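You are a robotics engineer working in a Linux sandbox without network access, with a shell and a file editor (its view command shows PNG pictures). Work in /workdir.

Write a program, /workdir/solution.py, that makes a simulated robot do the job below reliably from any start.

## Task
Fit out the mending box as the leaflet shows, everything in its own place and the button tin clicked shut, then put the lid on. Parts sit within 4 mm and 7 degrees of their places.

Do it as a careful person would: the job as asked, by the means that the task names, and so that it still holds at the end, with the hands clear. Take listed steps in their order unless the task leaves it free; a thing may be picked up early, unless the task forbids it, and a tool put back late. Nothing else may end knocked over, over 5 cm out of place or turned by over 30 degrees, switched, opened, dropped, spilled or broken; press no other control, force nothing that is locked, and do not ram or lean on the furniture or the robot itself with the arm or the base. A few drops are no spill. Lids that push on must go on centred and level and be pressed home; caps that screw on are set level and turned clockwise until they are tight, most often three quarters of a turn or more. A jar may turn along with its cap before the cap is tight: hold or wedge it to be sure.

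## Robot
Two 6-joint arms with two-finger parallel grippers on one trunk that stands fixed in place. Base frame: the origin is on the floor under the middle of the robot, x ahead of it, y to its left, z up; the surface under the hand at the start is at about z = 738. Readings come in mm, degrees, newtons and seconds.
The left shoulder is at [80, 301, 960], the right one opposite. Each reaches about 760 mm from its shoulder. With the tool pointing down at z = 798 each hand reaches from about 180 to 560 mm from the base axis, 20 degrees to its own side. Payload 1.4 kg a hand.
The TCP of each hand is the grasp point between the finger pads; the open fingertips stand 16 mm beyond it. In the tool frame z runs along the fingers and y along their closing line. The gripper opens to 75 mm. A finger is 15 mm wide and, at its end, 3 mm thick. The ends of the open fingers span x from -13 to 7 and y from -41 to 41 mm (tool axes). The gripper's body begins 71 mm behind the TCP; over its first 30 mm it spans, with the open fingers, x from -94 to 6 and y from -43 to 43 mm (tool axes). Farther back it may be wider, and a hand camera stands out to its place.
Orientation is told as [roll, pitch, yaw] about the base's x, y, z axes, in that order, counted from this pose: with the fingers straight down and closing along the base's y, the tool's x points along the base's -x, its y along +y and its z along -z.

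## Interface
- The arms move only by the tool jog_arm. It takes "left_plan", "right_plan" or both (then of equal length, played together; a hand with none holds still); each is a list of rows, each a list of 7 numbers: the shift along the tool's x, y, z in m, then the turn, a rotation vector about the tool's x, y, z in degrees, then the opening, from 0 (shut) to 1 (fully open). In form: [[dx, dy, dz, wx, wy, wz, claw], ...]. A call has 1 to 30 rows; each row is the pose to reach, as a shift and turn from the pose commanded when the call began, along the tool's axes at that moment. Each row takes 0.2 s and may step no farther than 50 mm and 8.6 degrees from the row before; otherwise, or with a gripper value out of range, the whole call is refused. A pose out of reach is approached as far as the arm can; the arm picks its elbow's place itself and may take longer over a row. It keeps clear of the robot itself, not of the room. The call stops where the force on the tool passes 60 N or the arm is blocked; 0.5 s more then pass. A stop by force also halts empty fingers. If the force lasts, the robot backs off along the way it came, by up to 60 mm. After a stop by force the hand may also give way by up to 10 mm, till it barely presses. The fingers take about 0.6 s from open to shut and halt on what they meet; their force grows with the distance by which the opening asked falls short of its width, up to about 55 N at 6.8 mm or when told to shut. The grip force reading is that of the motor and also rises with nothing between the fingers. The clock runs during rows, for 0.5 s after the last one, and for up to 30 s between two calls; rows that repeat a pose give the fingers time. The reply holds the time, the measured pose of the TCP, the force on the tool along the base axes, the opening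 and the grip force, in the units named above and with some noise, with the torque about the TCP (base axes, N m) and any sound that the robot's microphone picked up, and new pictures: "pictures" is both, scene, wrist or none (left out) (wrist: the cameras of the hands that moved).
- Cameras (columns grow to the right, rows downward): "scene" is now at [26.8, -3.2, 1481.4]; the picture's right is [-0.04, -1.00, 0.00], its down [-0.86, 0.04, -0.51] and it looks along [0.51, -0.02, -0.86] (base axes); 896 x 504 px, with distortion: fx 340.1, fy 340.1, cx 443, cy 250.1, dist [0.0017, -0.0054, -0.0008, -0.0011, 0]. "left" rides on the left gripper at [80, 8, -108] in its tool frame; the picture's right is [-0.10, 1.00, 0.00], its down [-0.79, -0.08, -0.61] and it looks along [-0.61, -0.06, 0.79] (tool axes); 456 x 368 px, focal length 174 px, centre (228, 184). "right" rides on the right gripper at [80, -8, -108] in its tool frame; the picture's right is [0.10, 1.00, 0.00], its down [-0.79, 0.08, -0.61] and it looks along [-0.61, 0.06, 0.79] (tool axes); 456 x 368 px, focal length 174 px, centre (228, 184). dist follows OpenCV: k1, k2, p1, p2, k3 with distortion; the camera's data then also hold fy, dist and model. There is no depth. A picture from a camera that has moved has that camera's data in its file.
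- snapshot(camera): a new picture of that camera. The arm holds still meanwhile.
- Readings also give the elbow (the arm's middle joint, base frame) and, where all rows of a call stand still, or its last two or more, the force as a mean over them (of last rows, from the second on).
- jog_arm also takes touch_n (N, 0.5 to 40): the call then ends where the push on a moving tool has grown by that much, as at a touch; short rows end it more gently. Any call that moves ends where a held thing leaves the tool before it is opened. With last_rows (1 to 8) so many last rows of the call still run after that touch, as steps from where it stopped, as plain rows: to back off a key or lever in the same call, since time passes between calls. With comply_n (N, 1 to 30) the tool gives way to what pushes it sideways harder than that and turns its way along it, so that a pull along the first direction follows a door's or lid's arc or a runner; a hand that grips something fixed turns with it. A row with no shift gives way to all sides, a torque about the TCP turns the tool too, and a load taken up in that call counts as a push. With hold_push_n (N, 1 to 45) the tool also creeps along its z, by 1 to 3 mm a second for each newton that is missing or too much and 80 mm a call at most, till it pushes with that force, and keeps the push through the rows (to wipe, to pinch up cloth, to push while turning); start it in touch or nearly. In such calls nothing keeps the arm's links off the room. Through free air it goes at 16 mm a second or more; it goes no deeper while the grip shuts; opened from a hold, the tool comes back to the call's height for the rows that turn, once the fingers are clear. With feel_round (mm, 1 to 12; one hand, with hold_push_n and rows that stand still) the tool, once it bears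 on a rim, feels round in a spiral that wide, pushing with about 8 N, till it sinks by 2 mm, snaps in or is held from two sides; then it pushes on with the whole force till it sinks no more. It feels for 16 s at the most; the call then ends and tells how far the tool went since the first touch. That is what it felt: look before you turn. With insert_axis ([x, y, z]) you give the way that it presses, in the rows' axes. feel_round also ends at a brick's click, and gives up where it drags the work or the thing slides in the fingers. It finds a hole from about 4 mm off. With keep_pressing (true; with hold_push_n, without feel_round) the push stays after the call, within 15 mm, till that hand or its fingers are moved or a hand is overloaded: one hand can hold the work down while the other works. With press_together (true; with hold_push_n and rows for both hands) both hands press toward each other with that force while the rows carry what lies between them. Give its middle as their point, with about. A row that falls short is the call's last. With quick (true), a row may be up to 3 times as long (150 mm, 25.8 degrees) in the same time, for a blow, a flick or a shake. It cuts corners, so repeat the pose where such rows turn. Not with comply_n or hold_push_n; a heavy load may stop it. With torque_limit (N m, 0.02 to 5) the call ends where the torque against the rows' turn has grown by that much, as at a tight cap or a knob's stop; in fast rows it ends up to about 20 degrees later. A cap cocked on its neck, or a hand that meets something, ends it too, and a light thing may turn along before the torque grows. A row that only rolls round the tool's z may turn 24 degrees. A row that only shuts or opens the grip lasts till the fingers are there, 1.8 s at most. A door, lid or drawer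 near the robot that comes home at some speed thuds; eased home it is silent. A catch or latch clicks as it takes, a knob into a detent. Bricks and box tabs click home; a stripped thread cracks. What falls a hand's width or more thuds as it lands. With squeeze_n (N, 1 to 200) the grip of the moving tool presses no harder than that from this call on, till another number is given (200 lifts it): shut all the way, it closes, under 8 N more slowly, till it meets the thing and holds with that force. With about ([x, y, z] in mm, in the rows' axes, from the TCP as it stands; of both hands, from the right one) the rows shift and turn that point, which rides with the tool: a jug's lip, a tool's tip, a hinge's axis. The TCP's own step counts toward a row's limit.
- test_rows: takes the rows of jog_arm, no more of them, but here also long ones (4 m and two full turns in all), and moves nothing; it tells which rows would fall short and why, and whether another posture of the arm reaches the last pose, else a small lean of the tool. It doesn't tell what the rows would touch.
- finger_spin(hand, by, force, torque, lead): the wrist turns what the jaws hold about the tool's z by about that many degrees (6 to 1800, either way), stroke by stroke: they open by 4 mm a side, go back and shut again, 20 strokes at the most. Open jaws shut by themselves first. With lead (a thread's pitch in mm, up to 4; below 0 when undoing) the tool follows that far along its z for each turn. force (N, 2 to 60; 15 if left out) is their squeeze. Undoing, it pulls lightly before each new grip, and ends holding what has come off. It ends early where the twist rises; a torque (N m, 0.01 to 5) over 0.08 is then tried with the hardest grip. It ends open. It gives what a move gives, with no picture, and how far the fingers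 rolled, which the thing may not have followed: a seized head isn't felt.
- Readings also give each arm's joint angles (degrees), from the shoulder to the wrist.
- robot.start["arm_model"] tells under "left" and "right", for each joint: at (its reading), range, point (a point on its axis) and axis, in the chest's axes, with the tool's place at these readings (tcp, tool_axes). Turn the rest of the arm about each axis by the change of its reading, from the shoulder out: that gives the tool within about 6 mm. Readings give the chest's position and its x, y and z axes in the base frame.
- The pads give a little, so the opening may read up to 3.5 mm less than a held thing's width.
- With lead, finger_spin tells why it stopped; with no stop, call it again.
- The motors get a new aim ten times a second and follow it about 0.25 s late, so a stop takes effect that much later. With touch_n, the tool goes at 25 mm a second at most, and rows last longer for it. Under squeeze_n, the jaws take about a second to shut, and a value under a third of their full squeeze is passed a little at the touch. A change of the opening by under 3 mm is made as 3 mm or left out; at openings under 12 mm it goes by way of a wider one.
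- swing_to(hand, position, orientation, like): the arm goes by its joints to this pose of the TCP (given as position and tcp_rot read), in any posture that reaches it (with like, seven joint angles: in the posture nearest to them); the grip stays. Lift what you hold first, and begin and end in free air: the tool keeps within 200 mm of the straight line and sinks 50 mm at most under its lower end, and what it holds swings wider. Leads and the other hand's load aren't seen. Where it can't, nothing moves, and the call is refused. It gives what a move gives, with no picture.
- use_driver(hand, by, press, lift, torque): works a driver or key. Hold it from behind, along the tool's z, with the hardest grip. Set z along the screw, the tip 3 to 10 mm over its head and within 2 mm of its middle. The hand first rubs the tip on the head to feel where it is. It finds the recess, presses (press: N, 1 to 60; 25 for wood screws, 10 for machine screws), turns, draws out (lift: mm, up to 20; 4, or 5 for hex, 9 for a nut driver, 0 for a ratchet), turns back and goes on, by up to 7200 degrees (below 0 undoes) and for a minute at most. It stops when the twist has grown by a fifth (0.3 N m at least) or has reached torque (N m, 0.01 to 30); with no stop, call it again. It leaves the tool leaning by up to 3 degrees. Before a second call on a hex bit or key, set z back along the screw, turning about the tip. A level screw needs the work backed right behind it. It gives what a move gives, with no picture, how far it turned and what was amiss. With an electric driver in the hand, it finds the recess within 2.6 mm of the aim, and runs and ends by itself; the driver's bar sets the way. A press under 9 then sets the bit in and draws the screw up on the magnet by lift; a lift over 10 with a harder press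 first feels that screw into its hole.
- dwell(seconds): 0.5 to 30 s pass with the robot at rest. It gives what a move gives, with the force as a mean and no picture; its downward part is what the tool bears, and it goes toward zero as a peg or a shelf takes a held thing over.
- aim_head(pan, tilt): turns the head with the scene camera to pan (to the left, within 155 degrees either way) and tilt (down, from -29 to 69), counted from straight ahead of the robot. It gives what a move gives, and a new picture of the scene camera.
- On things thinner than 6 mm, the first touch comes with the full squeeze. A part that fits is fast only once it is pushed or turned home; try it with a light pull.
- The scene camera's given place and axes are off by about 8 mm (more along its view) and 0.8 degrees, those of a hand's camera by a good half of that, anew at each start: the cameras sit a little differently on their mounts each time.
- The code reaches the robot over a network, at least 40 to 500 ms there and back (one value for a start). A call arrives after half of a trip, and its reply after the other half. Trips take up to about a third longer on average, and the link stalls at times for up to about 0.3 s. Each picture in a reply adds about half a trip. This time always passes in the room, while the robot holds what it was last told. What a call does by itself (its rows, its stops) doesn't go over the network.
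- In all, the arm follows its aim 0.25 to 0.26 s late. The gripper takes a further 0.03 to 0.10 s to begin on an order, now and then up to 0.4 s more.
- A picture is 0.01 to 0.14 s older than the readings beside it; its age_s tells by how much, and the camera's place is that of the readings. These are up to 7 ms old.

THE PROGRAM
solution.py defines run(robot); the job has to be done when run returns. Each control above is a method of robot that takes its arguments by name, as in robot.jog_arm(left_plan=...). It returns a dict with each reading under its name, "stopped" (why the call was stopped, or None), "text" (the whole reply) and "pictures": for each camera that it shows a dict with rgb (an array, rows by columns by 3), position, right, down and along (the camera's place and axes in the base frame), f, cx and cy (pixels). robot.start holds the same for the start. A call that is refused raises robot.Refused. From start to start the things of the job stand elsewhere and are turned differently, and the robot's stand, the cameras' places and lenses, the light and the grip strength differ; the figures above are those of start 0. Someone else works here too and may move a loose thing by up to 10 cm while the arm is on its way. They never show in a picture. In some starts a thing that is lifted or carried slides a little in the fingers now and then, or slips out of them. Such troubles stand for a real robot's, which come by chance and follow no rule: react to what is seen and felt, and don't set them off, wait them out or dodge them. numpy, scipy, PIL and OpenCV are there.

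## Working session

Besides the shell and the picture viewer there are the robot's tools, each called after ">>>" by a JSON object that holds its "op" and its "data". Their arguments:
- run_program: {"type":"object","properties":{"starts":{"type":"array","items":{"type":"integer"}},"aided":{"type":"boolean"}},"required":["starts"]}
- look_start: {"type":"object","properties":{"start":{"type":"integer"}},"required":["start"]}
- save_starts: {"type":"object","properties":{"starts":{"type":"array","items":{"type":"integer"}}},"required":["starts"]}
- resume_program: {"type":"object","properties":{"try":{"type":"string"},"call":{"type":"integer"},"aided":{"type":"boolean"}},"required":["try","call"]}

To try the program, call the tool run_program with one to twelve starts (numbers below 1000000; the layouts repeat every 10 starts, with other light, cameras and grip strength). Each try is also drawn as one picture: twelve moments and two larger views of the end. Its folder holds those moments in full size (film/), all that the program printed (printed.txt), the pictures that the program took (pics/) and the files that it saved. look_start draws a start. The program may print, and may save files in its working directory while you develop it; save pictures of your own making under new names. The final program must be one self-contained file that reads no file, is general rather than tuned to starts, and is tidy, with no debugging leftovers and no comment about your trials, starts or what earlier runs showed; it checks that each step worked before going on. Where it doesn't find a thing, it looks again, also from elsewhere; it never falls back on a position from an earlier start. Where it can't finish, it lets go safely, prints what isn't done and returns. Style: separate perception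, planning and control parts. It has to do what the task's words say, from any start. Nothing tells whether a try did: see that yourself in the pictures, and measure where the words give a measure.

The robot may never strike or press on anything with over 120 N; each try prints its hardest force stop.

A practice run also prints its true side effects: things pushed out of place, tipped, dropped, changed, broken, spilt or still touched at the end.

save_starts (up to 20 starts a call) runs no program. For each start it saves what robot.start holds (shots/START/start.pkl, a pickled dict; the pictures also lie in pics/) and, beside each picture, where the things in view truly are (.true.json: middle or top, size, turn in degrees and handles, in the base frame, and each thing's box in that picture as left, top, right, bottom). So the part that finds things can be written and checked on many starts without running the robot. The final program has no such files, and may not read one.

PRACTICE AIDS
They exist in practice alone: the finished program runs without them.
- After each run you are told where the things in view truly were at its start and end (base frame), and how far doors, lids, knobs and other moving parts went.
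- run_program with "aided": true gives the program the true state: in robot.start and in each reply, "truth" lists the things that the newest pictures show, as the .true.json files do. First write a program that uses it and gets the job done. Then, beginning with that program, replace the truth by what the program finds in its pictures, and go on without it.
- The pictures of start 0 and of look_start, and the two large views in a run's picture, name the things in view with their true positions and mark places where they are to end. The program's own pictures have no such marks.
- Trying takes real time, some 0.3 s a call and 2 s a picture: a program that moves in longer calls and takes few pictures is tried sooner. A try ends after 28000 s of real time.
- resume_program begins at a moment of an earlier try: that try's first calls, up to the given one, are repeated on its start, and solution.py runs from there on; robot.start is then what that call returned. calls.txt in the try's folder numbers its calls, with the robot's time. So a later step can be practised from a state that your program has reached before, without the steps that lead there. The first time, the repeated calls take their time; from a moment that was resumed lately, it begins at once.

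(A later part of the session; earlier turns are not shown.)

```bash
cd /workdir && cat src/d_calibration.py src/f_planning.py
```

```text
def tool_read(reply, side):
    T = pose(reply[side + "_position"])
    T[:3, :3] = Rotation.from_euler("xyz", reply[side + "_tcp_rot"], degrees=True).as_matrix() * [-1, 1, -1]
    return T


class Calibration:
    """A Kalman filter for the errors of arms and cameras, with the box as its measuring mark."""

    ARM_SPREADS = {
        "base": (2.5, 2.5, 3.0, 0.3, 0.3, 0.01),
        "joints": (0.6, 0.4, 0.4, 2.2, 1.8, 2.2),
        "sag": (0.3, 0.15, 0.08),
        "play": (0.08, 0.05, 0.04, 0.06, 0.04, 0.08),
        "tool": (0.8, 0.5, 1.3, 0.3, 0.3, 0.3),
    }
    USUAL_SAG = np.array([0.4, 0.1, 0.22])
    LAG = np.array([0.10, 0.06, 0.02, 0.03, 0.03, 0.05])
    TRUE_POSTURE = np.array([0.0, 35.0, 70.0, 75.0, 0.0, 0.0])

    def __init__(self, start):
        spreads = {"box": (200, 200, 15, 30), "scale": (0.05,), "scene": (5, 5, 9, 0.6, 0.6, 0.6)}
        spreads.update({(side, key): spread for side in SIDES for key, spread in self.ARM_SPREADS.items()})
        ends = np.cumsum([len(spread) for spread in spreads.values()])
        self.slots = {key: np.arange(end - len(spreads[key]), end) for key, end in zip(spreads, ends)}
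        self.state, self.covariance = np.zeros(ends[-1]), np.diag(np.concatenate(list(spreads.values())) ** 2)
        self.state[self.slots["scale"]] = 1.0
        self.joints = {side: joints_for(side, tool_read(start, side)) for side in SIDES}
        self.sense = {side: np.zeros(6) for side in SIDES}
        self.mounts = {side: inverse(tool_read(start, side)) @ View(start["pictures"][side]).told for side in SIDES}

    def __getitem__(self, key):
        return self.state[self.slots[key]]

    @property
    def box_pose(self):
        return pose(self["box"][:3], UP * self["box"][3])

    @property
    def scale(self):
        return self["scale"][0]

    def joint_errors(self, side, joints):
        """By how much the joints truly stand beyond their readings."""
        levers = np.subtract(*(np.sin(np.radians(np.cumsum(q[1:4]))) for q in (joints, self.TRUE_POSTURE)))
        loads = np.cumsum((levers * [0.55, 0.35, 0.1])[::-1])[::-1] / [1.0, 0.45, 0.1]
        sag = np.r_[0, (self.USUAL_SAG + self[side, "sag"]) * loads, 0, 0]
        return self[side, "joints"] + self[side, "play"] + sag - self.LAG * self.sense[side]

    def base_error(self, side):
        """The arm's misplacement as a whole; straight ahead the joints' errors hardly shift the TCP."""
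        read, true = (joint_frames(side, self.TRUE_POSTURE + error)[-1][:3, 3] for error in (0, self[side, "joints"]))
        return moved(np.eye(4), self[side, "base"][:3] + read - true, self[side, "base"][3:], read)

    def true_tool(self, side, read):
        joints = joints_for(side, read)
        bent = joint_frames(side, joints + self.joint_errors(side, joints))[-1] @ inverse(joint_frames(side, joints)[-1])
        return self.base_error(side) @ bent @ read @ pose(*self[side, "tool"].reshape(2, 3))

    def reading_for(self, side, tool):
        """The reading at which the tool truly has this pose."""
        read = tool
        for _ in range(4):
            read = moved(read, *difference(tool, self.true_tool(side, read)).reshape(2, 3))
        return read

    def room(self, side, tools):
        """How far tool poses lie within the arm's range: in degrees of a joint, or in mm of its stretch."""
        joints = joints_for(side, inverse(self.base_error(side)) @ tools) - self[side, "joints"]
        rooms = np.minimum(joints - JOINT_LIMITS[0], JOINT_LIMITS[1] - joints)
        rooms[..., 2] = np.minimum(rooms[..., 2], 515.6 - 516.2 * np.cos(np.radians(joints[..., 2] - 13.8) / 2))
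        return rooms.min(-1)

    def camera_pose(self, view):
        if view.camera == "scene":
            return view.told @ pose(*self["scene"].reshape(2, 3))
        return self.true_tool(view.camera, tool_read(view.reply, view.camera)) @ self.mounts[view.camera]

    def travelled(self, side, read):
        """Follows the arm: each joint lags against its last turn, and its other play is forgotten as it turns."""
        turns = joints_for(side, read) - self.joints[side]
        self.joints[side] = self.joints[side] + turns
        self.sense[side] = np.clip(self.sense[side] + turns / 0.12, -1, 1)
        slots = self.slots[side, "play"]
        kept = np.exp(-np.abs(turns).max() / 25) * (0.8 + 0.2 * np.exp(-np.abs(turns) / 0.3))
        self.state[slots] *= kept
        self.covariance[slots] *= kept[:, None]
        self.covariance[:, slots] *= kept
        self.covariance[slots, slots] += (1 - kept ** 2) * np.square(self.ARM_SPREADS["play"])

    def arm_may_be_off(self, side):
        slots = self.slots[side, "play"]
        self.covariance[slots, slots] += 8 * np.square(self.ARM_SPREADS["play"])

    def box_may_have_moved(self, distance):
        slots = self.slots["box"]
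        self.covariance[slots, slots] += np.square([distance, distance, 0, distance / 2.5])

    def fix_frame(self):
        """From now on the box's present pose and size count as true, so that things found stay where they are."""
        slots = np.r_[self.slots["box"], self.slots["scale"]]
        tied = self.covariance[slots]
        self.covariance = self.covariance - tied.T @ np.linalg.solve(tied[:, slots] * (1 + 1e-6), tied)

    def mount_camera(self, side, views):
        """Finds how a camera sits on its hand from the open fingers, which stay sharp in the mean of its views."""
        view, given = copy.copy(views[0]), self.mounts[side]
        view.rgb = np.mean([v.rgb for v in views], 0)
        sight = view, Body("fingers", finger_solids(FULL_OPENING), np.eye(4)), [Body("palm", palm_solids(FULL_OPENING), np.eye(4))]

        def arrange(x):
            view.T = moved(given, x[:3] * 3, x[3:] * 0.3)

        search(arrange, grid(*[(3, 0.33)] * 3, *[(0, 1)] * 3), sight)
        given = view.T
        fit(arrange, 6, lambda: [sight], (6, 4, 2))
        self.mounts[side] = view.T

    def learn(self, view, box, noise, limit=np.inf):
        """Takes in a view that was fitted to the box, unless it is more surprising than the limit.

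        noise is the covariance of the camera's fitted pose. Returns the surprise, which is about 6 as a rule.
        """
        seen = inverse(box.T) @ view.T

        def misfit(state):
            self.state = state
            scaled = seen.copy()
            scaled[:3, 3] *= self.scale / box.scale
            return difference(self.box_pose @ scaled, self.camera_pose(view))

        before = state = self.state.copy()
        for _ in range(2):
            base = misfit(state)
            J = np.array([misfit(state + 1e-4 * e) - base for e in np.eye(len(state))]).T / 1e-4
            news = J @ (state - before) - base
            weight = np.linalg.inv(J @ self.covariance @ J.T + noise)
            gain = self.covariance @ J.T @ weight
            state = before + gain @ news
        self.state, surprise = before, news @ weight @ news
        if surprise < limit:
            self.state, self.covariance = state, self.covariance - gain @ J @ self.covariance
            self.covariance = (self.covariance + self.covariance.T) / 2
        return surprise


# ======================================================================================
# Planning
# ======================================================================================

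CEILING = 88.0
APART = 42.0
REGRIP = 5.0
PLAY = 11.0

# How far beyond the TCP a pinch may lie, and what counts against that.
DEPTHS = ((3, 0.0), (8, 0.2), (12, 1.2), (18, 5.0))
STRETCHED, STRETCHED_DEPTHS = 680, ((8, 0.2), (12, 1.2), (15, 2.5), (18, 5.0), (20, 8.0), (22, 14.0))


def other(side):
    return SIDES[side == "left"]


def nearer_side(thing):
    return min(SIDES, key=lambda side: length(thing.centre - SHOULDERS[side]))


def to_shoulder(thing):
    """The level way from a thing to the nearer shoulder."""
    return (SHOULDERS[nearer_side(thing)] - thing.centre) * (1, 1, 0)


def arm_bodies(side, tool):
    return [hand_body(FULL_OPENING).at(tool)] + limb_bodies(side, tool)


def drawn_in(side, azimuth, roll=0.0):
    """The pose of a hand that is held high and near its shoulder."""
    return joint_frames(side, (azimuth, 3, 102, 68, 0, roll))[-1]


def off_platform(tool, points):
    """The tool's pose, shifted ahead as far as keeps some points of it off the edge of the robot's own platform."""
    (_, _, low), (front, side, high) = PLATFORM.bounds[0]
    xs, ys, zs = carry(tool, points).T
    nearness = np.minimum(np.interp(zs, (low - 30, low - 10, high + 15, high + 45), (0, 1, 1, 0)), (side + 45 - np.abs(ys)).clip(0) / 30)
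    return moved(tool, (((front + 20 - xs).clip(0) * nearness).max(), 0, 0))


class Grips:
    """Ways to hold a part: poses of the tool in the part's frame, with the width held and what counts against each."""

    def __init__(self, grips):
        self.grips = list(grips)
        self.poses, self.widths, self.flaws = map(np.array, zip(*self.grips))

    @classmethod
    def of(cls, part, pinches, step=7.5, depths=DEPTHS):
        grips, body = [], part.at(np.eye(4))
        for rank, (point, closing, width) in enumerate(pinches):
            endwise = part.turns == ROUND and closing[2] > 0
            for y in (closing, -closing)[:1 + (endwise or part.turns != ROUND)]:
                pinch = pose(point)
                pinch[:3, :3] = np.c_[np.cross(y, np.roll(y, 1)), y, np.roll(y, 1)]
                for angle, (depth, flaw) in itertools.product([0] if endwise else np.arange(0, 360, step), depths):
                    grip = pinch @ pose(turn=(0, angle, 0)) @ pose(-UP * depth)
                    pads = carry(grip, [(x, width / 2 - 1.5, np.clip(12, depth - 6, depth)) for x in (0, 4.5)])
                    if body.distance(pads, 5).min() < 0.7 and body.distance(carry(grip, hand_points(round(width) + 8)), 5).min() > 2:
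                        hidden = max(52 - angle_between(carry(grip, CAMERA.middle) - point, UP), 0) * part.swivels
                        grips.append((grip, width, flaw + 0.5 * rank ** 2 + hidden / 10))
        return cls(grips)


class Station:
    """A pose in which a part is taken up or put down; onward is the cost of getting it from there to its seat."""

    def __init__(self, T, mouth=0.0, onward=np.inf):
        self.T, self.mouth, self.onward, self.costs = T, mouth, onward, None


class Planner:
    """Chooses grips, places, viewpoints and paths. Its costs are about 1 for each slight risk."""

    def __init__(self, world):
        self.world, self.grips, self.random = world, {}, np.random.default_rng(0)

    # ---- grips

    def grips_for(self, part):
        if part.name not in self.grips:
            self.grips[part.name] = Grips.of(part, part.pinches)
        return self.grips[part.name]

    def stretch_for(self, part):
        """Adds the best of a much finer choice of grips for a part that an arm barely reaches."""
        point, closing, width = part.pinches[0]
        fine = Grips.of(part, [(point + rise * UP, closing, width) for rise in (0, 6, 10)], 1.0, STRETCHED_DEPTHS)
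        costs = self.rate(part, Station(part.T), nearer_side(part), fine)[0] + fine.flaws
        self.grips[part.name] = Grips(self.grips_for(part).grips + [fine.grips[k] for k in np.argsort(costs)[:12]])

    def rate(self, part, station, side, grips, without=None):
        """For each grip, the cost and the pose of the best way to have the hand at a station."""
        tools = (station.T @ part.symmetries)[None] @ grips.poses[:, None]
        tilt, slant = np.degrees(np.arccos(-tools[..., 2, 2].clip(-1, 1))), np.degrees(np.abs(tools[..., 2, 1]))
        some = np.nonzero((tilt < 80) & (slant < np.minimum(slant.min(1, keepdims=True) + 4, 35)))
        costs = np.full(tilt.shape, np.inf)
        above = tools[some] + np.outer([0, 0, station.mouth + 15, 0], [0, 0, 0, 1])
        room = np.minimum(*(self.world.calibration.room(side, poses) for poses in (tools[some], above)))
        costs[some] = np.where(room > 0.3, 5 / (room.clip(0) + 1) + (tilt[some] / 45) ** 2 + (slant[some] / 15) ** 2, np.inf)
        for width in np.unique(grips.widths):
            some = np.nonzero(np.isfinite(costs) & (grips.widths == width)[:, None])
            if len(some[0]):
                costs[some] += self.tightness(tools[some], round(width + PLAY / 2), (part, without))
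        return costs.min(1), tools[np.arange(len(tools)), costs.argmin(1)]

    def tightness(self, tools, opening, ignored):
        """The cost of how near a hand in each of some poses, and on its way down there, comes to things."""
        world, hand = self.world, hand_points(opening)
        leeway = 1 + np.linalg.norm(hand - (0, 0, 10), axis=1) / 45
        points = carry_all(tools, hand)
        floor = np.minimum(clearance(points, world.trays, 15), points[..., 2] - world.table)
        bodies = [body for body in world.fixed() + world.known() if body not in world.trays and body not in ignored]
        beside = clearance(points, bodies, 25)
        beside[:, ::3] = np.minimum(beside[:, ::3], clearance(points[:, ::3] + UP * 25, bodies, 25))
        beside = np.minimum(beside, clearance(points + UP * 65, [PLATFORM] + world.furniture, 25))
        floor, beside = (np.where(gaps < limit, gaps / leeway, 15).min(1) for gaps, limit in ((floor, 15), (beside, 25)))
        costs = 3 / (floor.clip(0) + 0.5) + 18 / (beside.clip(-1) + 1.6) + 25 * (-1 - beside).clip(0) - 1.2
        return np.where((floor > 0.3) & (beside > -2), costs, np.inf)

    def risk(self, part, tool, width):
        return self.tightness(tool[None], round(width + PLAY / 2), (part,))[0]

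    def opening_for(self, part, tool, width):
        """The opening that leaves the fingers the most room between a part and its neighbours."""
        plays = np.array([1.8, 1.4, 1, 0.75, 0.5, 0.35]) * PLAY
        openings = np.minimum(width + plays, FULL_OPENING).round()
        return openings[np.argmin([self.tightness(tool[None], opening, (part,))[0] + 30 / play for opening, play in zip(openings, plays)])]

    def costs_at(self, part, station, without=None):
        """The cost of each grip at a station, for each hand."""
        if station.costs is None:
            station.costs, station.tools = map(np.array, zip(*(
                self.rate(part, station, side, self.grips_for(part), without) for side in SIDES)))
        return station.costs

    # ---- routes of parts

    def free_spots(self, part):
        """Places on the table and its trays that have the most room round them."""
        world = self.world
        things = [Body("", [solid], tray.T, tray.scale) for tray in world.trays for solid in tray.solids[1:]]
        room = room_within(grown(world.top, -25) & ~footprints([world.box, PLATFORM] + things + world.furniture + world.known(part)))
        merit = np.where((room > part.reach + 5) & (REACHES.min(0) < 600) & (REACHES.min(0) > 200),
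                         np.minimum(room, 70) - 0.2 * REACHES.max(0).clip(520, 750), -np.inf)
        spots = []
        while len(spots) < 7 and np.isfinite(merit.max()):
            spot = MAP[np.unravel_index(merit.argmax(), merit.shape)]
            merit[np.linalg.norm(MAP - spot, axis=-1) < 110] = -np.inf
            spots.append(spot + UP * world.ground(spot))
        return spots

    def resting_places(self, part):
        """Poses in which a part can be put down; a large one only has room where it came from."""
        if part.reach > LARGE:
            return [part.origin] * (part.origin is not None)
        return [part.standing(way, spot) for spot in self.free_spots(part) for way in part.ways_to_rest(45)]

    def stopovers(self, part, seat):
        """Stations at which a part can be put down and taken anew on the way to its seat."""
        world, flaws = self.world, self.grips_for(part).flaws
        stations = [Station(world.seat(twin), twin.mouth) for twin in world.parts
                    if part.notch and twin.notch and twin is not part and not twin.seated]
        if part.paint != "ply":
            stations = [Station(T) for T in self.resting_places(part)]
        for _ in range(3):
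            onward = np.min([self.costs_at(part, station) + station.onward for station in stations + [seat]], 0)
            for station in stations:
                station.onward = (station.costs + flaws + onward).min() + REGRIP
        return stations

    def dumps(self, part):
        """Stations at which to be rid of a held part: at rest if that can be, or else as it is held."""
        anyhow = [part.standing(spin(turn) @ part.T, spot) for spot in self.free_spots(part) for turn in range(0, 360, 45)]
        return [Station(T, 0.0, 0.0) for T in self.resting_places(part)] + [Station(T, 0.0, 50.0) for T in anyhow]

    def seat_station(self, part):
        return Station(self.world.seat(part), part.mouth, 0.0)

    def pick(self, part, aside=False):
        """How to take a part up to get it to its seat, or else aside: the cost, hand, tool pose, width and stations ahead."""
        start, seat, grips = Station(part.T), self.seat_station(part), self.grips_for(part)
        taking, stations = self.costs_at(part, start) + grips.flaws, [seat][aside:]
        if not np.isfinite(taking).any():
            return np.inf, None, None, None, []
        totals = taking + self.costs_at(part, seat)
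        if aside or totals.min() > taking.min() + (seat.costs + grips.flaws).min() + REGRIP:
            stations += [station for station in self.stopovers(part, seat) if part.gap(station.T, part.T)[0] > 20 + 100 * aside]
            totals = taking + np.min([station.costs + station.onward for station in stations] + [taking + np.inf], 0)
        chance = self.random.random(totals.shape) * part.failures
        hand, grip = np.unravel_index((totals + chance).argmin(), totals.shape)
        return totals[hand, grip], SIDES[hand], start.tools[hand, grip], grips.widths[grip], stations

    def put(self, part, side, grip, width, stations):
        """Where to put a part as it is now held: the cost, the station and the tool's pose there."""
        choice = np.inf, None, None
        for station in sorted(stations, key=lambda station: station.onward):
            if station.onward < choice[0]:
                (cost,), (tool,) = self.rate(part, station, side, Grips([(grip, width, 0)]))
                choice = min(choice, (cost + station.onward, station, tool), key=lambda option: option[0])
        return choice

    def difficulty(self, part, without=None):
        """The least cost of taking a part up at all."""
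        return (self.costs_at(part, Station(part.T), without) + self.grips_for(part).flaws).min()

    def hindrance(self, part):
        """A loose part that had better be moved before this one is taken, if there is one."""
        cost, culprit = min(self.difficulty(part), 60), None
        for neighbour in self.world.neighbours(part) if cost > 3 * REGRIP else ():
            if not neighbour.seated and length(neighbour.centre - part.centre) < part.reach + neighbour.reach + 110:
                detour = self.difficulty(part, neighbour) + 2 * REGRIP
                if detour < cost and detour + self.difficulty(neighbour) < cost:
                    cost, culprit = detour + self.difficulty(neighbour), neighbour
        return culprit

    def press(self, part):
        """The hand, and its pose, to bear on the middle of a lid with shut fingers."""
        top = pose(UP * part.corners[:, 2].max() * part.scale)
        fingers = Grips((top @ spin(turn) @ pose(turn=(0, 180 + tilt, 0)) @ pose((-1, 0, -15)), 0, 0)
                        for tilt in range(-50, 51, 5) for turn in range(0, 360 // part.turns, 15))
        options = [(*self.rate(part, Station(self.world.seat(part)), side, fingers), side) for side in SIDES]
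        costs, tools, side = min(options, key=lambda option: option[0].min())
        return side, tools[costs.argmin()] if np.isfinite(costs.min()) else None

    # ---- viewpoints

    def viewpoint(self, side, tools, body, eyes=(), margin=18.0, busy=()):
        """A pose from which a hand's camera sees a body well, and differently from some eyes, with its cost.

        tools are the present poses of both hands; if the other one cannot make way, busy are the poses that it will take.
        """
        world, mount, count = self.world, self.world.calibration.mounts[side], 900
        low, high = np.transpose([(-25, 25), (115, 190), (-40, 40), (-105, 105), (-0.4, 0.4), (-0.7, -0.2), (140, 260)])
        draws = self.random.uniform(low, high, (count, 7))
        turns = Rotation.from_euler("ZYX", draws[:, :3] + (heading(body.centre - SHOULDERS[side]), 0, 0), degrees=True)
        distance = draws[:, 6] + margin + 90 * (np.arange(count) % 5 == 0)
        poses = np.tile(np.eye(4), (count, 1, 1))
        poses[:, :3, :3] = (turns * Rotation.from_euler("z", draws[:, 3:4], degrees=True)).as_matrix()
        aims = carry(mount, unit(np.c_[draws[:, 4:6], np.ones(count)]) * distance[:, None])
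        poses[:, :3, 3] = body.centre - np.einsum("nij,nj->ni", poses[:, :3, :3], aims)
        points, lenses = carry_all(poses, hand_points(FULL_OPENING)), carry_all(poses, mount[None, :3, 3])[:, 0]
        arm = [limb for tool in busy for limb in arm_bodies(other(side), tool)]
        feasible = ((world.calibration.room(side, poses) > 4) & (points[..., 2].min(1) > world.table + CEILING + margin - 18)
                    & (clearance(points, world.fixed() + world.known(), margin).min(1) >= margin)
                    & (clearance(points, arm, APART + 25).min(1) >= APART + 25))
        rays = unit(lenses - body.centre)
        joints = joints_for(side, poses)
        costs = distance / 60 + np.abs(joints - joints_for(side, tools[side])).max(1) / 120 + (-OUTWARD[side] * joints[:, 0] / 45).clip(0) ** 3
        costs += sum(2.5 * np.abs(rays @ unit(eye - body.centre)) ** 3 for eye in eyes) + 6 * np.maximum(0.6 - rays[:, 2], 0)
        hiding = [thing for thing in world.fixed() + world.known() if thing.name != body.name] + arm
        sizes = np.ptp(body.corners, axis=0)
        faces = np.abs(rays @ body.T[:3, :3]) @ (sizes.min() / sizes)
        marks = body.samples()
        if busy:
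            marks = np.vstack([marks + 6 * unit(marks - body.centre), body.outward(np.vstack([8 * ring(9), 8 * ring(9) + 12 * UP]))])
        options = [(costs[k] - 1.5 * min(faces[k], 1) + 5 * (1 - unhidden(marks, lenses[k], hiding, 5).mean()), poses[k])
                   for k in np.argsort(np.where(feasible, costs - 1.5 * faces, np.inf))[:min(feasible.sum(), 45)]
                   if self.limb_room(side, poses[k], arm) > 20]
        options.sort(key=lambda option: option[0])
        return next((option for option in options[:8] if not busy or self.path(
            side, tools, option[1], hand_points(FULL_OPENING))[1] > 18), (np.inf, None))

    # ---- paths

    def limb_room(self, side, tool, arm):
        """How far the forearm and wrist stay from the other arm and the furniture."""
        joints = np.array([frame[:3, 3] for frame in joint_frames(side, joints_for(side, tool))])
        points = np.vstack([np.linspace(joints[2], joints[3], 7), joints[4]])
        return min(clearance(points, arm, 150).min() - APART, clearance(points, self.world.furniture, 100).min()) - 42

    def path(self, side, tools, goal, points):
        """Poses that take a hand over the things to its goal, and the room that they leave.

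        points lie on the hand and on what it holds, in the tool's frame.
        """
        world, arm = self.world, arm_bodies(other(side), tools[other(side)])
        ends = [joints_for(side, T) for T in (tools[side], goal)]
        near = [drawn_in(side, joints[0], joints[5]) for joints in ends]

        def aloft(T, ceiling):
            return off_platform(raised(T, max(world.table + ceiling - carry(T, points)[:, 2].min(), 0)), points)

        def room(poses):
            hand = carry_all(np.array(poses), points)
            beside = clearance(hand, world.furniture + [PLATFORM], 25).min(1)
            allowance = np.max([25 - beside[k] - 0.15 * np.abs(hand - hand[k]).max((1, 2)) for k in (0, -1)], 0)
            return min((beside + allowance.clip(0)).min(), clearance(hand, arm, APART + 25).min() - APART,
                       *(self.limb_room(side, T, arm) for T in poses[::-2]))

        options = []
        for ceiling, detour in ((CEILING, []), (1.7 * CEILING, []), (CEILING, near[:1]), (CEILING, near[1:]), (CEILING, near)):
            stops = [joints_for(side, T) for T in (aloft(tools[side], ceiling), *detour, aloft(goal, ceiling))]
            poses = [tools[side], aloft(tools[side], ceiling)]
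            for a, b in zip(stops, stops[1:]):
                poses += [aloft(joint_frames(side, q)[-1], ceiling) for q in np.linspace(a, b, 2 + int(np.abs(a - b).max() / 4))[1:-1]]
            poses += [aloft(goal, ceiling), goal]
            options.append((poses, room(poses)))
            if options[-1][1] > 18:
                break
        return max(options, key=lambda option: option[1])
```

```bash
cd /workdir && cat src/e_world.py
```

```text
USUAL_TABLE = 740.0
LONG, LARGE = 80, 150
DOUBTFUL, SURE = 0.09, 0.25
ASKEW = 4.5

# How far a pose may be off, as three shifts and three turns; between the fingers they are along the tool's axes.
LOOSE, SEATED = (4, 4, 5, 10, 10, 10), (1.5, 1.5, 2.5, 3, 3, 3)
HELD, SLIPPED, SWIVELLED = (3, 1, 3, 0.15, 0.15, 0.15), (3, 1, 3, 1, 7, 1), (2, 2, 2, 6, 6, 6)


def resting(thing):
    slide = max(2 * thing.grain, 3.5)
    return slide, slide, 0.9, 0.3, 0.3, min(np.degrees(1.5 * slide / thing.reach), 12)


def claim(body):
    """How strongly the pictures speak for a match, against one of another thing in its place."""
    return body.certainty * body.reach


def best(bodies):
    return max(filter(None, bodies), key=lambda body: body.merit, default=None)


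class World:
    """What is known about the things on the table, and how pictures add to it."""

    def __init__(self, start):
        self.calibration = Calibration(start)
        self.box = Thing("box", box_solids())
        self.table, self.top = USUAL_TABLE, (np.abs(MAP[..., :2] - (480, 50)) < (330, 680)).all(-1)
        self.balance = dict.fromkeys(("scene", *SIDES), 1)
        self.trays, self.furniture, self.steps, self.parts = [], [], [], []

    def fixed(self):
        return [thing for thing in (self.box, PLATFORM, *self.trays, *self.furniture) if thing.T is not None]

    def known(self, but=None):
        return [part for part in self.parts if part.T is not None and (but is None or part.name != but.name)]

    def large(self):
        return [self.box] + self.trays + [part for part in self.known() if part.reach > LARGE]

    def neighbours(self, thing):
        return [part for part in self.known(thing) if part.reach <= LARGE]

    def rivals(self, body):
        """The loose parts that are thought to be in the very room that a body takes up."""
        return [part for part in self.neighbours(body) if not part.seated and max(
            (clearance(a.samples(), [b], 5) < 1.5).mean() for a, b in ((body, part), (part, body))) > 0.3]

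    def unsure(self):
        return [part for part in self.parts if part.certainty <= SURE and not part.seated]

    def ground(self, point):
        """The height of what lies under a point."""
        for holder in self.trays + [self.box] * bool(self.parts):
            if (np.abs(holder.inward(point)[:2]) < holder.bounds[0, 1, :2]).all():
                return self.table + holder.bounds[0, 1, 2] * holder.scale
        return self.table

    def seat(self, part):
        return self.box.T @ part.seat

    def at_seat(self, part):
        """Whether a part's pose is that of its seat, as nearly as it can be seen."""
        home = part.at(part.likest(self.seat(part), part.T))
        strays = np.linalg.norm(part.outward(part.corners) - home.outward(part.corners), axis=1)
        return length((part.centre - home.centre) / (3.5, 3.5, 5)) < 1 and part.gap(part.T, home.T)[1] < 6 and strays.max() < 8

    def lookouts(self):
        """Places over which to look for something that is missing, the likeliest first."""
        holders = self.trays[:1] + [self.box]
        places = [holder.outward(np.multiply(holder.bounds[0, 1], corner)) for holder in holders
                  for corner in ((0.5, 0.5, 0), (-0.5, -0.5, 0), (0.6, -0.6, 0), (-0.6, 0.6, 0))]
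        spread = MAP[::55, ::55][(self.top & (REACHES.min(0) < 700) & ~footprints(self.furniture + holders))[::55, ::55]]
        return places + sorted(spread, key=lambda place: length(place - holders[0].centre))

    # ---- views

    def view(self, reply, camera):
        view = View(reply["pictures"][camera], camera, reply)
        view.rgb = view.rgb * self.balance[camera]
        return self.place_camera(view)

    def place_camera(self, view):
        """Gives the view the camera pose and the hands that the readings imply."""
        view.T, view.spotter, view.hands = self.calibration.camera_pose(view), None, []
        for side in SIDES:
            tool = self.calibration.true_tool(side, tool_read(view.reply, side))
            view.hands.append(hand_body(round(view.reply[side + "_grip_width"])).at(tool))
            view.hands += limb_bodies(side, tool) if side != view.camera else []
        return view

    def balance_colours(self, views):
        """Takes the colour cast of one camera from how it sees the lining of the empty box."""
        floor = self.box.outward(grid((120, 8), (70, 8), (0, 1)) + UP * FLOOR)
        seen = np.vstack([view.sample(view.project(floor)[None])[0][view.sees(floor, [self.box] + view.hands, 0.1)]
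                          for view in views]) + 1
        cast = np.median(seen / seen.mean(1, keepdims=True), 0) * np.mean(PAINT["lining"]) / PAINT["lining"]
        self.balance[views[0].camera] = gains = np.float32(cast ** -0.7)
        for view in views:
            view.rgb, view.spotter = view.rgb * gains, None

    def spotter(self, view, thing):
        backdrop = [body for body in self.fixed() + self.known() if body.reach > LARGE and body.name != thing.name] + view.hands
        if view.spotter is None or view.spotter.backdrop != backdrop:
            view.spotter = Spotter(view, backdrop, self.table, self.top)
        return view.spotter

    def in_view(self, part, view):
        """The share of the part that the view shows."""
        return view.sees(part.samples(), self.fixed() + self.known(part) + view.hands, 5).mean()

    # ---- the box as the measuring mark

    def overlooks_box(self, view):
        return view.eye[2] > self.table + 95 and length(view.eye - self.box.centre) < 480 and view.shows(view.project(self.box.centre))

    def register(self, view, swing=0.0, limit=40, least=0.35):
        """Fits the camera of a view to the box and learns from that; swing is how far its aim may be off."""
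        expected = self.place_camera(view).T
        own = view.hands[0 if view.camera == "left" else -1] if view.camera in SIDES else None

        def sight():
            hands = [body.at(view.T @ inverse(expected) @ body.T) if body is own else body for body in view.hands]
            return view, self.box, self.known() + self.trays + hands

        def aim(x):
            view.T = moved(expected, turn=x, about=own.outward((-44, 0, -100)) if own else None)

        def arrange(x):
            view.T = moved(guess, *(x * spreads).reshape(2, 3))

        if swing:
            search(aim, grid(*[(swing, swing / 10)] * 3), sight())
        guess, spreads = view.T, np.repeat((10.0, 3.0) if swing else (4.0, 1.0), 3)
        _, covariance, outlines = fit(arrange, 6, lambda: [sight()], (8, 6, 4, 2) if swing else (5, 2))
        view.agreement = agreement(outlines, 30)
        noise = 0.6 * covariance * np.outer(spreads, spreads) + np.diag(np.repeat((0.05, 0.01), 3)) ** 2
        view.surprise = self.calibration.learn(view, self.box, noise, limit) if view.agreement > least else np.inf
        self.move_box(self.calibration.box_pose)
        self.place_camera(view)
        view.registered = view.surprise < limit
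        return view.registered

    def take_bearing(self, view):
        """Registers a view; if it does not fit, then either the arm is off or the box has moved."""
        covariance = self.calibration.covariance.copy()
        for distance, swing, least in ((0, 0, 0.35), (0.7, 0, 0.35), (3, 2, 0.4), (15, 7, 0.5)):
            self.calibration.box_may_have_moved(distance)
            if self.register(view, swing, least=least):
                return True
            self.calibration.arm_may_be_off(view.camera)
        self.calibration.covariance = covariance
        return False

    def move_box(self, T):
        for part in self.known():
            if part.seated:
                part.T = T @ inverse(self.box.T) @ part.T
        self.calibration.state[:4] = [*T[:3, 3], heading(T[:3, 0])]
        self.box.T, self.box.scale, self.table = self.calibration.box_pose, self.calibration.scale, T[2, 3]

    # ---- poses of single things

    def fitted(self, thing, T, views, spreads, axes=np.eye(3)):
        """The thing in the pose near T at which its edges fall on those in the views, of which the last counts as true."""
        body, views = thing.at(T), [copy.copy(view) for view in views]
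        centre, cameras = body.centre, [view.T for view in views]

        def arrange(x):
            body.T = moved(T, *(x[:6] * spreads).reshape(2, 3) @ axes.T, centre)
            for view, camera, shift in zip(views, cameras, x[6:].reshape(-1, 3)):
                view.T = moved(camera, shift * (0.25 if view.registered and views[-1].registered else 1.5))

        scenery = self.fixed() + self.known(thing)
        spans = (7, 5, 3, 2) if thing.reach > LONG else (3, 2) if views[-1].camera == "scene" else (6, 3, 2)
        outlines = fit(arrange, 3 + 3 * len(views), lambda: [(view, body, scenery + view.hands) for view in views], spans)[2]
        body.agreement = agreement(outlines, 4)
        body.support = (body.agreement - 0.3) * sum(map(len, outlines))
        return body

    def rated(self, body, views):
        """Notes on a fitted body how much of the pictures it explains, and how certain that makes it."""
        rivals = self.rivals(body)
        others = [part for part in self.neighbours(body) if part not in rivals]
        areas = [Patch(self.spotter(view, body), body, body.centre, others, 0).match(body.T)[:2]
                 for view in views if view.shows(view.project(body.centre))]
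        explained, in_view = np.sum(areas + [(0, 0)], 0)
        if body.reach > LONG:
            explained = max(explained, in_view * (body.agreement - 0.45))
        body.merit = explained * (body.agreement + 0.15)
        body.certainty = body.merit / (in_view + 0.15 * body.reach ** 2)
        stronger = [part for part in self.neighbours(body) if claim(part) > claim(body) or part.seated]
        if body.merit > 0 and (set(rivals) & set(stronger) or clearance(body.samples(), self.furniture + stronger, 5).min() < -1):
            body.merit, body.certainty = 0.35 * body.merit, 0.35 * body.certainty
        return body

    def accept(self, part, body):
        """Takes a match for the part, and drops the weaker ones of other parts in its place."""
        for rival in self.rivals(body):
            if claim(rival) < claim(body):
                rival.forget()
        part.T, part.certainty = body.T, body.certainty

    def rested(self, thing, T, view):
        """The nearest resting pose, at the same place in the view, and how many mm it differs from T."""
        ups = np.array([(rest @ thing.symmetries)[:, 2, :3] for rest in thing.rests]).reshape(-1, 3) @ T[:3, :3].T
        up, centre = ups[ups[:, 2].argmax()], thing.at(T).centre
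        T = moved(T, turn=unit(np.cross(up, UP)) * angle_between(up, UP), about=centre)
        drop, ray = self.ground(centre) - thing.at(T).foot, unit(centre - view.eye)
        shift = np.r_[ray[:2] * drop * ray[2] / max(ray[2] ** 2, 0.3), drop]
        return moved(T, shift), np.hypot(drop, np.radians(angle_between(up, UP)) * min(thing.reach, 40))

    def refined(self, thing, T, views):
        """The thing fitted and rated near T: at rest on the ground, unless the pictures show that it leans or lies higher."""
        level, off = self.rested(thing, T, views[-1])
        still = self.rated(self.fitted(thing, level, views, resting(thing)), views)
        if off > ASKEW or len(views) > 1:
            free = self.rated(self.fitted(thing, T if off > ASKEW else still.T, views, LOOSE), views)
            if self.rested(thing, free.T, views[-1])[1] > ASKEW and free.merit > still.merit + (off <= ASKEW) * 0.1 * abs(still.merit):
                return free
        return still

    def spotted(self, thing, views, area):
        """The best match for the thing within an area of the table, as seen in the last view; None if there is none."""
        spotter, matches = self.spotter(views[-1], thing), []
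        others = [part for part in self.neighbours(thing) if part not in self.unsure()]
        ways = thing.ways_to_rest(np.degrees(3 * thing.grain / thing.reach))
        middle = np.mean([thing.at(rest).centre[2] - thing.at(rest).foot for rest in thing.rests])
        for place in spotter.places(thing, self.table + middle + 3, others, area, 5 if thing.reach < LARGE else 8):
            patch = Patch(spotter, thing, place, others, max(0.55 * thing.reach, 12))
            foot = [*place[:2], self.ground(place) if isinstance(thing, Part) else self.table]
            found = sorted((patch.match(thing.standing(way, foot)) for way in ways), key=lambda match: -match[0])
            matches += [match for k, match in enumerate(found[:12]) if all(
                thing.gap(match[2], better[2])[1] > 40 for better in found[:k])]
        bodies, least = [], 0
        for gain, _, T in sorted(matches, key=lambda match: -match[0]):
            if gain > least and len(bodies) < 5 and (area & round_about([thing.at(T).centre], 15)).any():
                bodies.append(self.refined(thing, T, views))
                least = max(least, gain * (0.45 if bodies[-1].agreement > 0.6 else 0.15))
        return best(bodies)

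    def review(self, part, views):
        """Fits a loose part anew to the views that show it, and forgets its place if it is not there."""
        shares = [self.in_view(part, view) for view in views]
        views = [view for view, share in zip(views, shares) if share > 0.3]
        if not views:
            return False
        body = self.refined(part, part.T, views)
        if body.certainty < (SURE if body.agreement < 0.65 else DOUBTFUL):
            body = best([body, self.spotted(part, views, round_about([part.centre], part.reach + 20))])
        if body.agreement < 0.6 and len(views) > 1:
            ray = unit(views[-1].eye - body.centre)
            body = best([body] + [self.refined(part, moved(body.T, ray * nearer), views) for nearer in (9, 18, 30)])
        if part.turns == ROUND and not part.reversible and self.rested(part, body.T @ part.flip, views[-1])[1] < ASKEW:
            body = best([body, self.refined(part, body.T @ part.flip, views)])
        if body.certainty > DOUBTFUL:
            self.accept(part, body)
        elif max(shares) > 0.6:
            part.forget()
        return body.certainty > DOUBTFUL

    def review_tray(self, views):
        """Fits the notions tray to close views, which place its pegs and stands better than the head's."""
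        for tray in self.trays[:1]:
            body = self.fitted(tray, tray.T, views, (2.5, 2.5, 0.2, 0.03, 0.03, 0.8))
            tray.T = pose((*body.T[:2, 3], self.table), UP * heading(body.T[:3, 0])) if body.agreement > 0.5 else tray.T

    def search_for(self, parts, views, area=True):
        """Looks for parts in the last view. The strongest match counts first; those that it bears on are then looked for again."""
        def match(part):
            free = grown(self.top, 12 if part.reach < LONG else -20) & ~footprints(self.furniture) & (REACHES.min(0) < 800)
            body = self.spotted(part, views, area & free & ~round_about(part.examined, 22))
            if body and all(length(body.centre - place) > 12 for place in part.examined) and body.certainty > max(part.certainty, DOUBTFUL):
                matches[part] = body

        matches, eye = {}, views[-1].eye
        for part in parts:
            match(part)
        while matches:
            part = max(matches, key=lambda found: claim(matches[found]))
            before = self.known()
            self.accept(part, matches.pop(part))
            crossed = [found for found, body in matches.items()
                       if length(np.cross(body.centre - eye, unit(part.centre - eye))) < 0.8 * (body.reach + part.reach)]
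            for again in crossed + [ousted for ousted in before if ousted.T is None and ousted not in crossed]:
                matches.pop(again, None)
                match(again)

    def notch_side(self, part, views):
        """Above zero if a divider's notch shows where its pose has it, below zero if it shows at the other end."""
        evidence = 0.0
        for view in views:
            face = 2.1 * np.sign(part.inward(view.eye)[1])
            spots = np.array([[[(end * part.notch + x, face, z) for x in np.arange(-8, 8.1)] for z in np.arange(13, 20.1)]
                              for end in (1, -1)])
            points = part.outward(spots.reshape(-1, 3))
            rows = view.sees(points, self.fixed() + self.known(part) + view.hands, 1).reshape(spots.shape[:3]).all((0, 2))
            if rows.sum() > 2:
                strips = np.log(view.sample(view.project(points)[None]).reshape(spots.shape)[:, rows] + 20)
                profile = np.median(strips - strips[:, :, [0, 1, -2, -1]].mean(2, keepdims=True), 1)
                evidence -= np.diff(np.linalg.norm(profile, axis=-1)[:, 4:-4].max(1))[0]
        return evidence

    def in_hand(self, part, tool, views):
        """The held part fitted to the views, or None if they do not show it between the fingers."""
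        def better(body, starts, spreads):
            rival = max((self.fitted(part, T, views, spreads, tool[:3, :3]) for T in starts), key=lambda b: b.agreement)
            return rival if rival.agreement > body.agreement + 0.05 else body

        ray = unit(part.centre - views[-1].eye)
        body = self.fitted(part, part.T, views, HELD, tool[:3, :3])
        body = better(body, [moved(part.T, ray * far) for far in (-4, 4)], HELD)
        body = better(body, [body.T], SLIPPED)
        if part.swivels:
            pinch, level = carry(body.T, part.pinches[0][0]), body.T[:3, :3].T
            starts = [moved(body.T, turn=turn, about=pinch) for turn in np.vstack([0 * UP, 9 * ring(6), 20 * ring(10)]) @ level]
            body = max((self.fitted(part, T, views, SWIVELLED, tool[:3, :3]) for T in starts), key=lambda b: b.support)
        if body.agreement < 0.6:
            slips = [moved(part.T, turn=tool[:3, 1] * angle, about=carry(tool, (0, 0, 8))) for angle in
                     np.array([-1, -0.6, -0.35, -0.15, 0.15, 0.35, 0.6, 1]) * min(2400 / part.reach, 70)]
            slips += [moved(part.T, way * far) for way in (-UP, tool[:3, 0], -tool[:3, 0]) for far in (6, 13)]
            body.agreement += 0.05
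            body = better(body, slips, SLIPPED)
        return body if body.agreement > 0.35 else None

    def seen_through(self, body, views):
        """The share of the edges that a body in the box would hide and that the views show all the same."""
        shown, scenery = [np.zeros(6)], self.fixed() + self.known(body)
        behind = [self.box] + [part for part in self.neighbours(body) if length(part.centre - body.centre) < body.reach]
        for view, thing in itertools.product(views, behind):
            outline = Outline(view, thing, scenery + view.hands)
            if len(outline):
                outline.match(2)
                sides = view.rays(np.vstack([outline.pixels + 1.5 * side * outline.normals for side in (-1, 1)]))
                points = thing.outward(outline.points)
                covered = (trace([body], view.eye, sides)[0].reshape(2, -1) < np.linalg.norm(points - view.eye, axis=1)).all(0)
                shown.append(outline.confirmed()[covered])
        return np.concatenate(shown).mean()

    def check_seat(self, part, views):
        """Notes and returns whether the views show the part in its place."""
        seat = self.seat(part)
        home, astray = self.fitted(part, seat, views, SEATED), self.fitted(part, part.T, views, LOOSE)
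        body = astray if astray.agreement > home.agreement + 0.12 else home
        shown = body.agreement > max(self.seen_through(body, views) + 0.15, 0.25)
        part.T, part.seated = body.T if shown else part.T, shown and self.at_seat(body)
        return part.seated

    # ---- the table as a whole

    def mapped(self, views, feature, height=0):
        """The cells of the table's map in which any of the views shows a feature."""
        spotters = [self.spotter(view, self.box) for view in views]
        return np.any([spotter.mapped(getattr(spotter, feature), self.table + height) for spotter in spotters], 0)

    def find_top(self, views):
        """Maps the table's top from views of the head's camera."""
        bare, taken = grown(grown(self.mapped(views, "bare"), -9), 9), footprints(self.large())
        values = np.select([taken, bare, self.mapped(views, "vivid"), self.mapped(views, "clear")], [2, 1, 0.1, -0.25], -0.01)
        self.top = best_rectangle(values, self.box.centre)
        for view in views:
            view.spotter = None

    def find_large(self, thing, views):
        return best(self.spotted(thing, [view], grown(self.top, -60)) for view in views)

    def find_box(self, views):
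        box = self.find_large(self.box, views)
        if box is None:
            return False
        self.calibration.box_may_have_moved(30)
        self.move_box(raised(box.T, self.table - box.T[2, 3]))
        return sum(self.register(view, 2, np.inf) for view in views) > 0

    def find_box_again(self, views):
        """Looks whether the box has been moved farther than the hands' cameras can follow."""
        self.calibration.box_may_have_moved(3)
        if not any([self.register(view, 1, least=0.5) for view in views]):
            box = self.find_large(self.box, views)
            if box and box.agreement > 0.35:
                self.calibration.box_may_have_moved(10)
                T = max((box.T, box.T @ spin(180)), key=lambda T: T[:3, 0] @ self.box.T[:3, 0])
                self.move_box(raised(T, self.table - T[2, 3]))
                for view in views:
                    self.register(view, 2)

    def survey(self, views):
        """Once the box is found, finds the other large things in views of the head's camera."""
        self.steps = leaflet_steps(self.box.scale)
        self.parts, self.trays, self.furniture = sum(self.steps, []), [], []
        lid = self.find_large(self.parts[-1], [self.place_camera(view) for view in views])
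        if lid:
            self.parts[-1].T, self.parts[-1].certainty = lid.T, DOUBTFUL
        self.find_notions_tray(views)
        self.find_top(views)
        self.find_plain_tray(views)
        self.find_furniture(views)

    def find_notions_tray(self, views):
        tray = Thing("notions tray", notions_tray_solids(), self.box.scale)
        tray.grain = 8.0
        tray = self.find_large(tray, views)
        if tray is None:
            return
        self.trays = [tray]
        fittings = Thing(tray.name, tray.solids[5:], tray.scale)
        tray.T = max((tray.T, tray.T @ spin(180)), key=lambda T: self.fitted(fittings, T, views, resting(fittings)).agreement)
        tray.T = self.fitted(tray, tray.T, views, resting(tray)).T

    def find_plain_tray(self, views):
        """The other tray is known by having the colour of the first."""
        alike = self.mapped(views, "like_tray", TRAY_FLOOR) & grown(self.top, -10) & ~grown(footprints(self.trays + [self.box]), 15)
        for cells in pieces(grown(alike, -5), 45)[:1]:
            middle, size, angle = cv2.minAreaRect(np.float32(cells[:, :2]))
            if min(size) > 150:
                self.trays.append(Body("tray", tray_solids(np.add(size, 10) / 2), pose((*middle, self.table), UP * angle)))

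    def find_furniture(self, views):
        """What is large and not yet known is the leaflet, if it has no vivid colours, or else the basket or some other heap."""
        hidden = covered(views[0].on_level(views[0].project(body.outward(body.corners)), self.table) for body in self.large())
        bare = grown(grown(self.mapped(views, "bare"), -13), 13)
        unknown = grown(self.top & self.mapped(views, "clear") & ~bare & ~grown(hidden, 6), -20)
        vivid = self.mapped(views, "vivid")
        for cells in pieces(grown(unknown, -30), 30):
            area = grown(grown(covered([cells]), 45) & unknown, 20)
            guesses = [self.leaflet_behind(MAP[area])] if vivid[area].mean() < 0.06 else self.baskets_behind(MAP[area])
            found = best(self.sized(guess, views[::step]) for guess in guesses for step in (1, -1))
            self.furniture.append(found or Body("heap", heap_solids(corners_of(MAP[area])), pose(UP * self.table)))

    def leaflet_behind(self, cells):
        """A leaflet that would hide these cells: it stands on their longest side that faces the robot."""
        corners = corners_of(cells)
        inward = np.cross(UP, np.roll(corners, -1, 0) - corners)
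        T = spin(heading(inward[inward[:, 0].argmax()]))
        xs, ys, _ = (cells @ T[:3, :3]).T
        foot = ys[xs < xs.min() + 25]
        return Body("leaflet", leaflet_solids(), T @ pose((xs.min(), (foot.min() + foot.max()) / 2, self.table)))

    def baskets_behind(self, cells):
        """Baskets that would hide these cells: they stand, one way or the other, in their nearest corner."""
        basket, corners = Body("basket", basket_solids()), cv2.boxPoints(cv2.minAreaRect(np.float32(cells[:, :2])))
        corners = np.c_[np.roll(corners, -np.linalg.norm(corners, axis=1).argmin(), 0), np.full(4, self.table)]
        sides = unit(corners[1::2] - corners[0])
        return [basket.at(pose(corners[0] + basket.corners.max(0)[:2] @ axes, UP * heading(axes[0]))) for axes in (sides, sides[::-1])]

    def sized(self, guess, views):
        """A large body fitted in place and size from a rough guess, or None if the views do not bear it out."""
        body = guess.at(guess.T)

        def arrange(x):
            body.T, body.scale = T @ pose((8 * x[0], 8 * x[1], 0), (0, lean * x[2], 2 * x[3])), scale + 0.03 * x[4]

        sights, lean = [(view, body, self.fixed() + view.hands) for view in views], 2 * (body.paint == "paper")
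        for reach in (8, 5):
            T, scale = body.T, body.scale
            search(arrange, grid((0.6 * reach, 0.75), (reach, 0.75), (0, 1), (reach, 1), (reach / 2, 0.66)), sights[0])
        T, scale = body.T, body.scale
        body.merit = agreement(fit(arrange, 5, lambda: sights, (6, 4, 2))[2], 4)
        return body if abs(body.scale - 1) < 0.25 and body.merit > 0.3 else None
```

```bash
cd /workdir && cat dev/hooks.py dev/lg.sh dev/mis.sh dev/rp.py dev/ed.py; cat dev/build.py | head -70
```

```text
def _sh(p):
    L=D.truth.get(_tn(p.name));e=min(length(p.centre-t['centre']) for t in L) if L and p.T is not None else 0
    return ''.join(x[:3].capitalize() for x in p.name.replace('needle ','').split())+f':{p.certainty*100:.0f}'+f'!{e:.0f}'*(e>7)
_hook(World,'register',lambda s,r,v,*a,**k:f'{v.camera} agr {v.agreement:.2f} surprise {v.surprise:.1f} box {s.calibration["box"]} scale {s.box.scale:.3f}')
_hook(World,'review',lambda s,r,p,V:_ov('review',p,V,s) or f'{p.name} {r} {_st(p)}')
_hook(World,'search_for',lambda s,r,P,*a:' '.join(_sh(p) for p in P))
_hook(World,'notch_side',lambda s,r,p,V:f'{r:.2f}')
_hook(World,'survey',lambda s,r,V:str([(b.name,b.centre.round().tolist()) for b in s.fixed()+s.known()]))
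_hook(World,'in_hand',lambda s,r,p,T,V:_ov('held',r or p,V,s) or (f'{p.name} agr {r.agreement:.2f} moved(tool) {(difference(r.T,p.T).reshape(2,3)@T[:3,:3]).ravel()} off seat {difference(p.likest(r.T,s.seat(p)),s.seat(p))} own-only {difference(s.fitted(p,p.T,V[-1:],HELD,T[:3,:3]).T,r.T) if len(V)>1 else 0} {_st(r).split("terr")[-1]}' if r else 'NONE'))
_hook(World,'check_seat',lambda s,r,p,V:_ov('seat',p,V,s) or f'{p.name} {r} '+('None' if p.T is None else f'off {difference(p.likest(p.T,s.seat(p)),s.seat(p))} {_st(p)}'))
_hook(World,'seen_through',lambda s,r,b,V:f'{r:.2f} agr {b.agreement:.2f}')
_hook(Planner,'pick',lambda s,r,p,*a:f'{p.name} cost {r[0]:.1f} {r[1]} {_tl(r[2])} width {r[3]} stations {len(r[4])}')
_hook(Planner,'put',lambda s,r,p,*a:f'cost {r[0]:.1f} {_tl(r[2])} '+(f'onward {r[1].onward:.1f} tilt {angle_between(r[1].T[:3,2],UP):.0f}' if r[1] else ''))
_hook(Planner,'hindrance',lambda s,r,p:r and r.name)
_hook(Planner,'viewpoint',lambda s,r,side,*a:f'{side} cost {r[0]:.1f} {_tl(r[1])}')
_hook(Planner,'path',lambda s,r,side,*a:r[1]<=18 and f'{side} room {r[1]:.0f}')
_hook(Arms,'lower',lambda s,r,*a:f'{r:.1f}')
for _n in('hover','take','bring','insert','dip','set_down','press_home','check','find','recover','advance','inspect'): _hook(Job,_n,before=lambda s,*a,_n=_n:LOG('>',_n))
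_hook(Job,'attempt',before=_ck)
#!/bin/bash
# lg.sh run from to [j] : compact log
awk -v a=${2:-0} -v b=${3:-99999} '($1+0>=a && $1+0<=b)' /workdir/runs/$1*/log.txt | grep -vE "${4:+^$}${4:- \. (jog|aim)|viewpoint|> (advance|find|hover|take|bring|insert|check|recover)|register .* surprise [12]?[0-9]\.}" | sed -E 's/ +/ /g; s/\[ /\[/g; s/ \]/\]/g; s/\. / /g; s/\.\]/]/g; s/ \[[0-4]\.[0-9]s\]//; s/^ ?([0-9]+) [0-9]+s/\1/; s/ scale [0-9.]+//; s/(width [0-9]+)\.[0-9]+/\1/' | sed -E "s/own-only \[[^]]*\]//" | grep -vE "${X:-^$}" | cut -c1-${W:-200}
#!/bin/bash
for d in /workdir/runs/$1_*; do echo "== $(basename $d)"; awk '/ATTEMPT/{sub(/.*ATTEMPT /,"");sub(/ [0-9.]+ real.*/,"");p=$0} /MISHAP/{n=$1;sub(/.*MISHAP /,"");k=p": "$0; if(k==last){printf " %s",n} else {printf "%s%s @%s",(last?"\n":""),k,n}; last=k} /END/{e=$0;sub(/.*END /,"",e);c=gsub(/'"'"'/,"",e)/2;if(c>4)sub(/\[.*\]/,c" left",e);printf "%s%s\n",(last?"\n":""),e} /Error/{print}' $d/log.txt; done
"exec this: replay helpers.  job=replay('006_start5',ck=None,until=N)"
exec(open('/workdir/dev/dv.py').read())
STOP_AT=RESUME=None;MAXBAD=99
exec(compile(open('/workdir/dev/wrap.py').read(),'/workdir/dev/wrap.py','exec'))
D.pics=False;D.log=sys.stdout
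def rdir(run): return sorted(glob.glob(f'/workdir/runs/{run}*'),key=len)[0]
@functools.lru_cache(2)
def records(run):
    R={};f=open(rdir(run)+'/rec.pkl','rb')
    try:
        while True: r=pickle.load(f);R[r[0]]=r[1:]
    except Exception: return R
def reply(run,n): return _unpack(records(run)[n][2])
class End(BaseException): pass
class Replay:
    Refused=ValueError
    def __init__(s,run,until): s.run,s.until,s.start=run,until,reply(run,0)
    def __getattr__(s,name):
        def call(**kw):
            if D.n>=s.until or D.n+1 not in records(s.run): raise End
            n0,k0,o=records(s.run)[D.n+1]
            if n0!=name or set(k0)!=set(kw): LOG('DIVERGED',n0,list(k0),name,list(kw));raise End
            o=_unpack(o);_seen(name,kw,o);return o
        return call
def ckpt(run,n):
    c=max(k for k in (int(os.path.basename(f)[2:-4]) for f in glob.glob(rdir(run)+'/ck*.pkl')) if k<=n)
    job=_load(f'{rdir(run)}/ck{c}.pkl',Replay(run,n));refresh(job);return job
def replay(run,until,fresh=False):
    try:
        if fresh: D.n=0;job=Job(Replay(run,until));job.get_bearings()
        else: job=ckpt(run,until-1)
        job.fit_out()
    except End: pass
    return job
def forward(job,run,upto):
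    "advance the calibration through recorded calls without replaying decisions; returns {n:[views]}"
    V={};w=job.world
    for n in range(D.n+1,upto+1):
        o=reply(run,n);D.n=n;job.arms.reply=o
        for t in o.get('truth') or []: D.truth[t['name']]=[u for u in o['truth'] if u['name']==t['name']];D.fresh[t['name']]=n
        for c in SIDES: w.calibration.travelled(c,tool_read(o,c))
        for c in o['pictures']:
            v=w.view(o,c);V.setdefault(n,[]).append(v)
            if c!='scene' and w.overlooks_box(v): w.register(v)
    return V
def sub(p,*pairs):
    p='/workdir/src/'+p if '/' not in p else p
    s=open(p).read()
    for a,b in zip(pairs[::2],pairs[1::2]):
        assert s.count(a)==1,(p,a,s.count(a));s=s.replace(a,b)
    open(p,'w').write(s)
def cut(p,a,b,new):
    "replace from a up to (not incl.) b"
    p='/workdir/src/'+p if '/' not in p else p
    s=open(p).read();assert s.count(a)==1,(a,s.count(a));i=s.index(a);j=s.index(b,i+1) if b else len(s)
    open(p,'w').write(s[:i]+new+s[j:])
"build.py final | build.py [stop=NAME] [resume=runs/x/ckN.pkl]"
import sys,glob,os
s=''.join(open(f).read() for f in sorted(glob.glob('/workdir/src/[a-z]_*.py')))
a=dict(x.split('=',1) for x in sys.argv[1:] if '=' in x)
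if 'final' not in sys.argv:
    s=s.replace('import copy\n',"import os;os.environ['OMP_NUM_THREADS']=os.environ['OPENBLAS_NUM_THREADS']='1';import copy\n",1)
    s+=f"\nMAXT={a.get('maxt',5000)};MAXBAD={a.get('bad',4)};STOP_AT={a.get('stop')!r};RESUME={a.get('resume') and os.path.abspath(a['resume'])!r}\n"+open('/workdir/dev/wrap.py').read().replace("exec(open('/workdir/dev/hooks.py').read())",open('/workdir/dev/hooks.py').read())
    if 'extra' in a: s+='\n'+open(a['extra']).read()
compile(s,'solution.py','exec');open('/workdir/solution.py','w').write(s);print(len(s.split('\n')),'lines')
```

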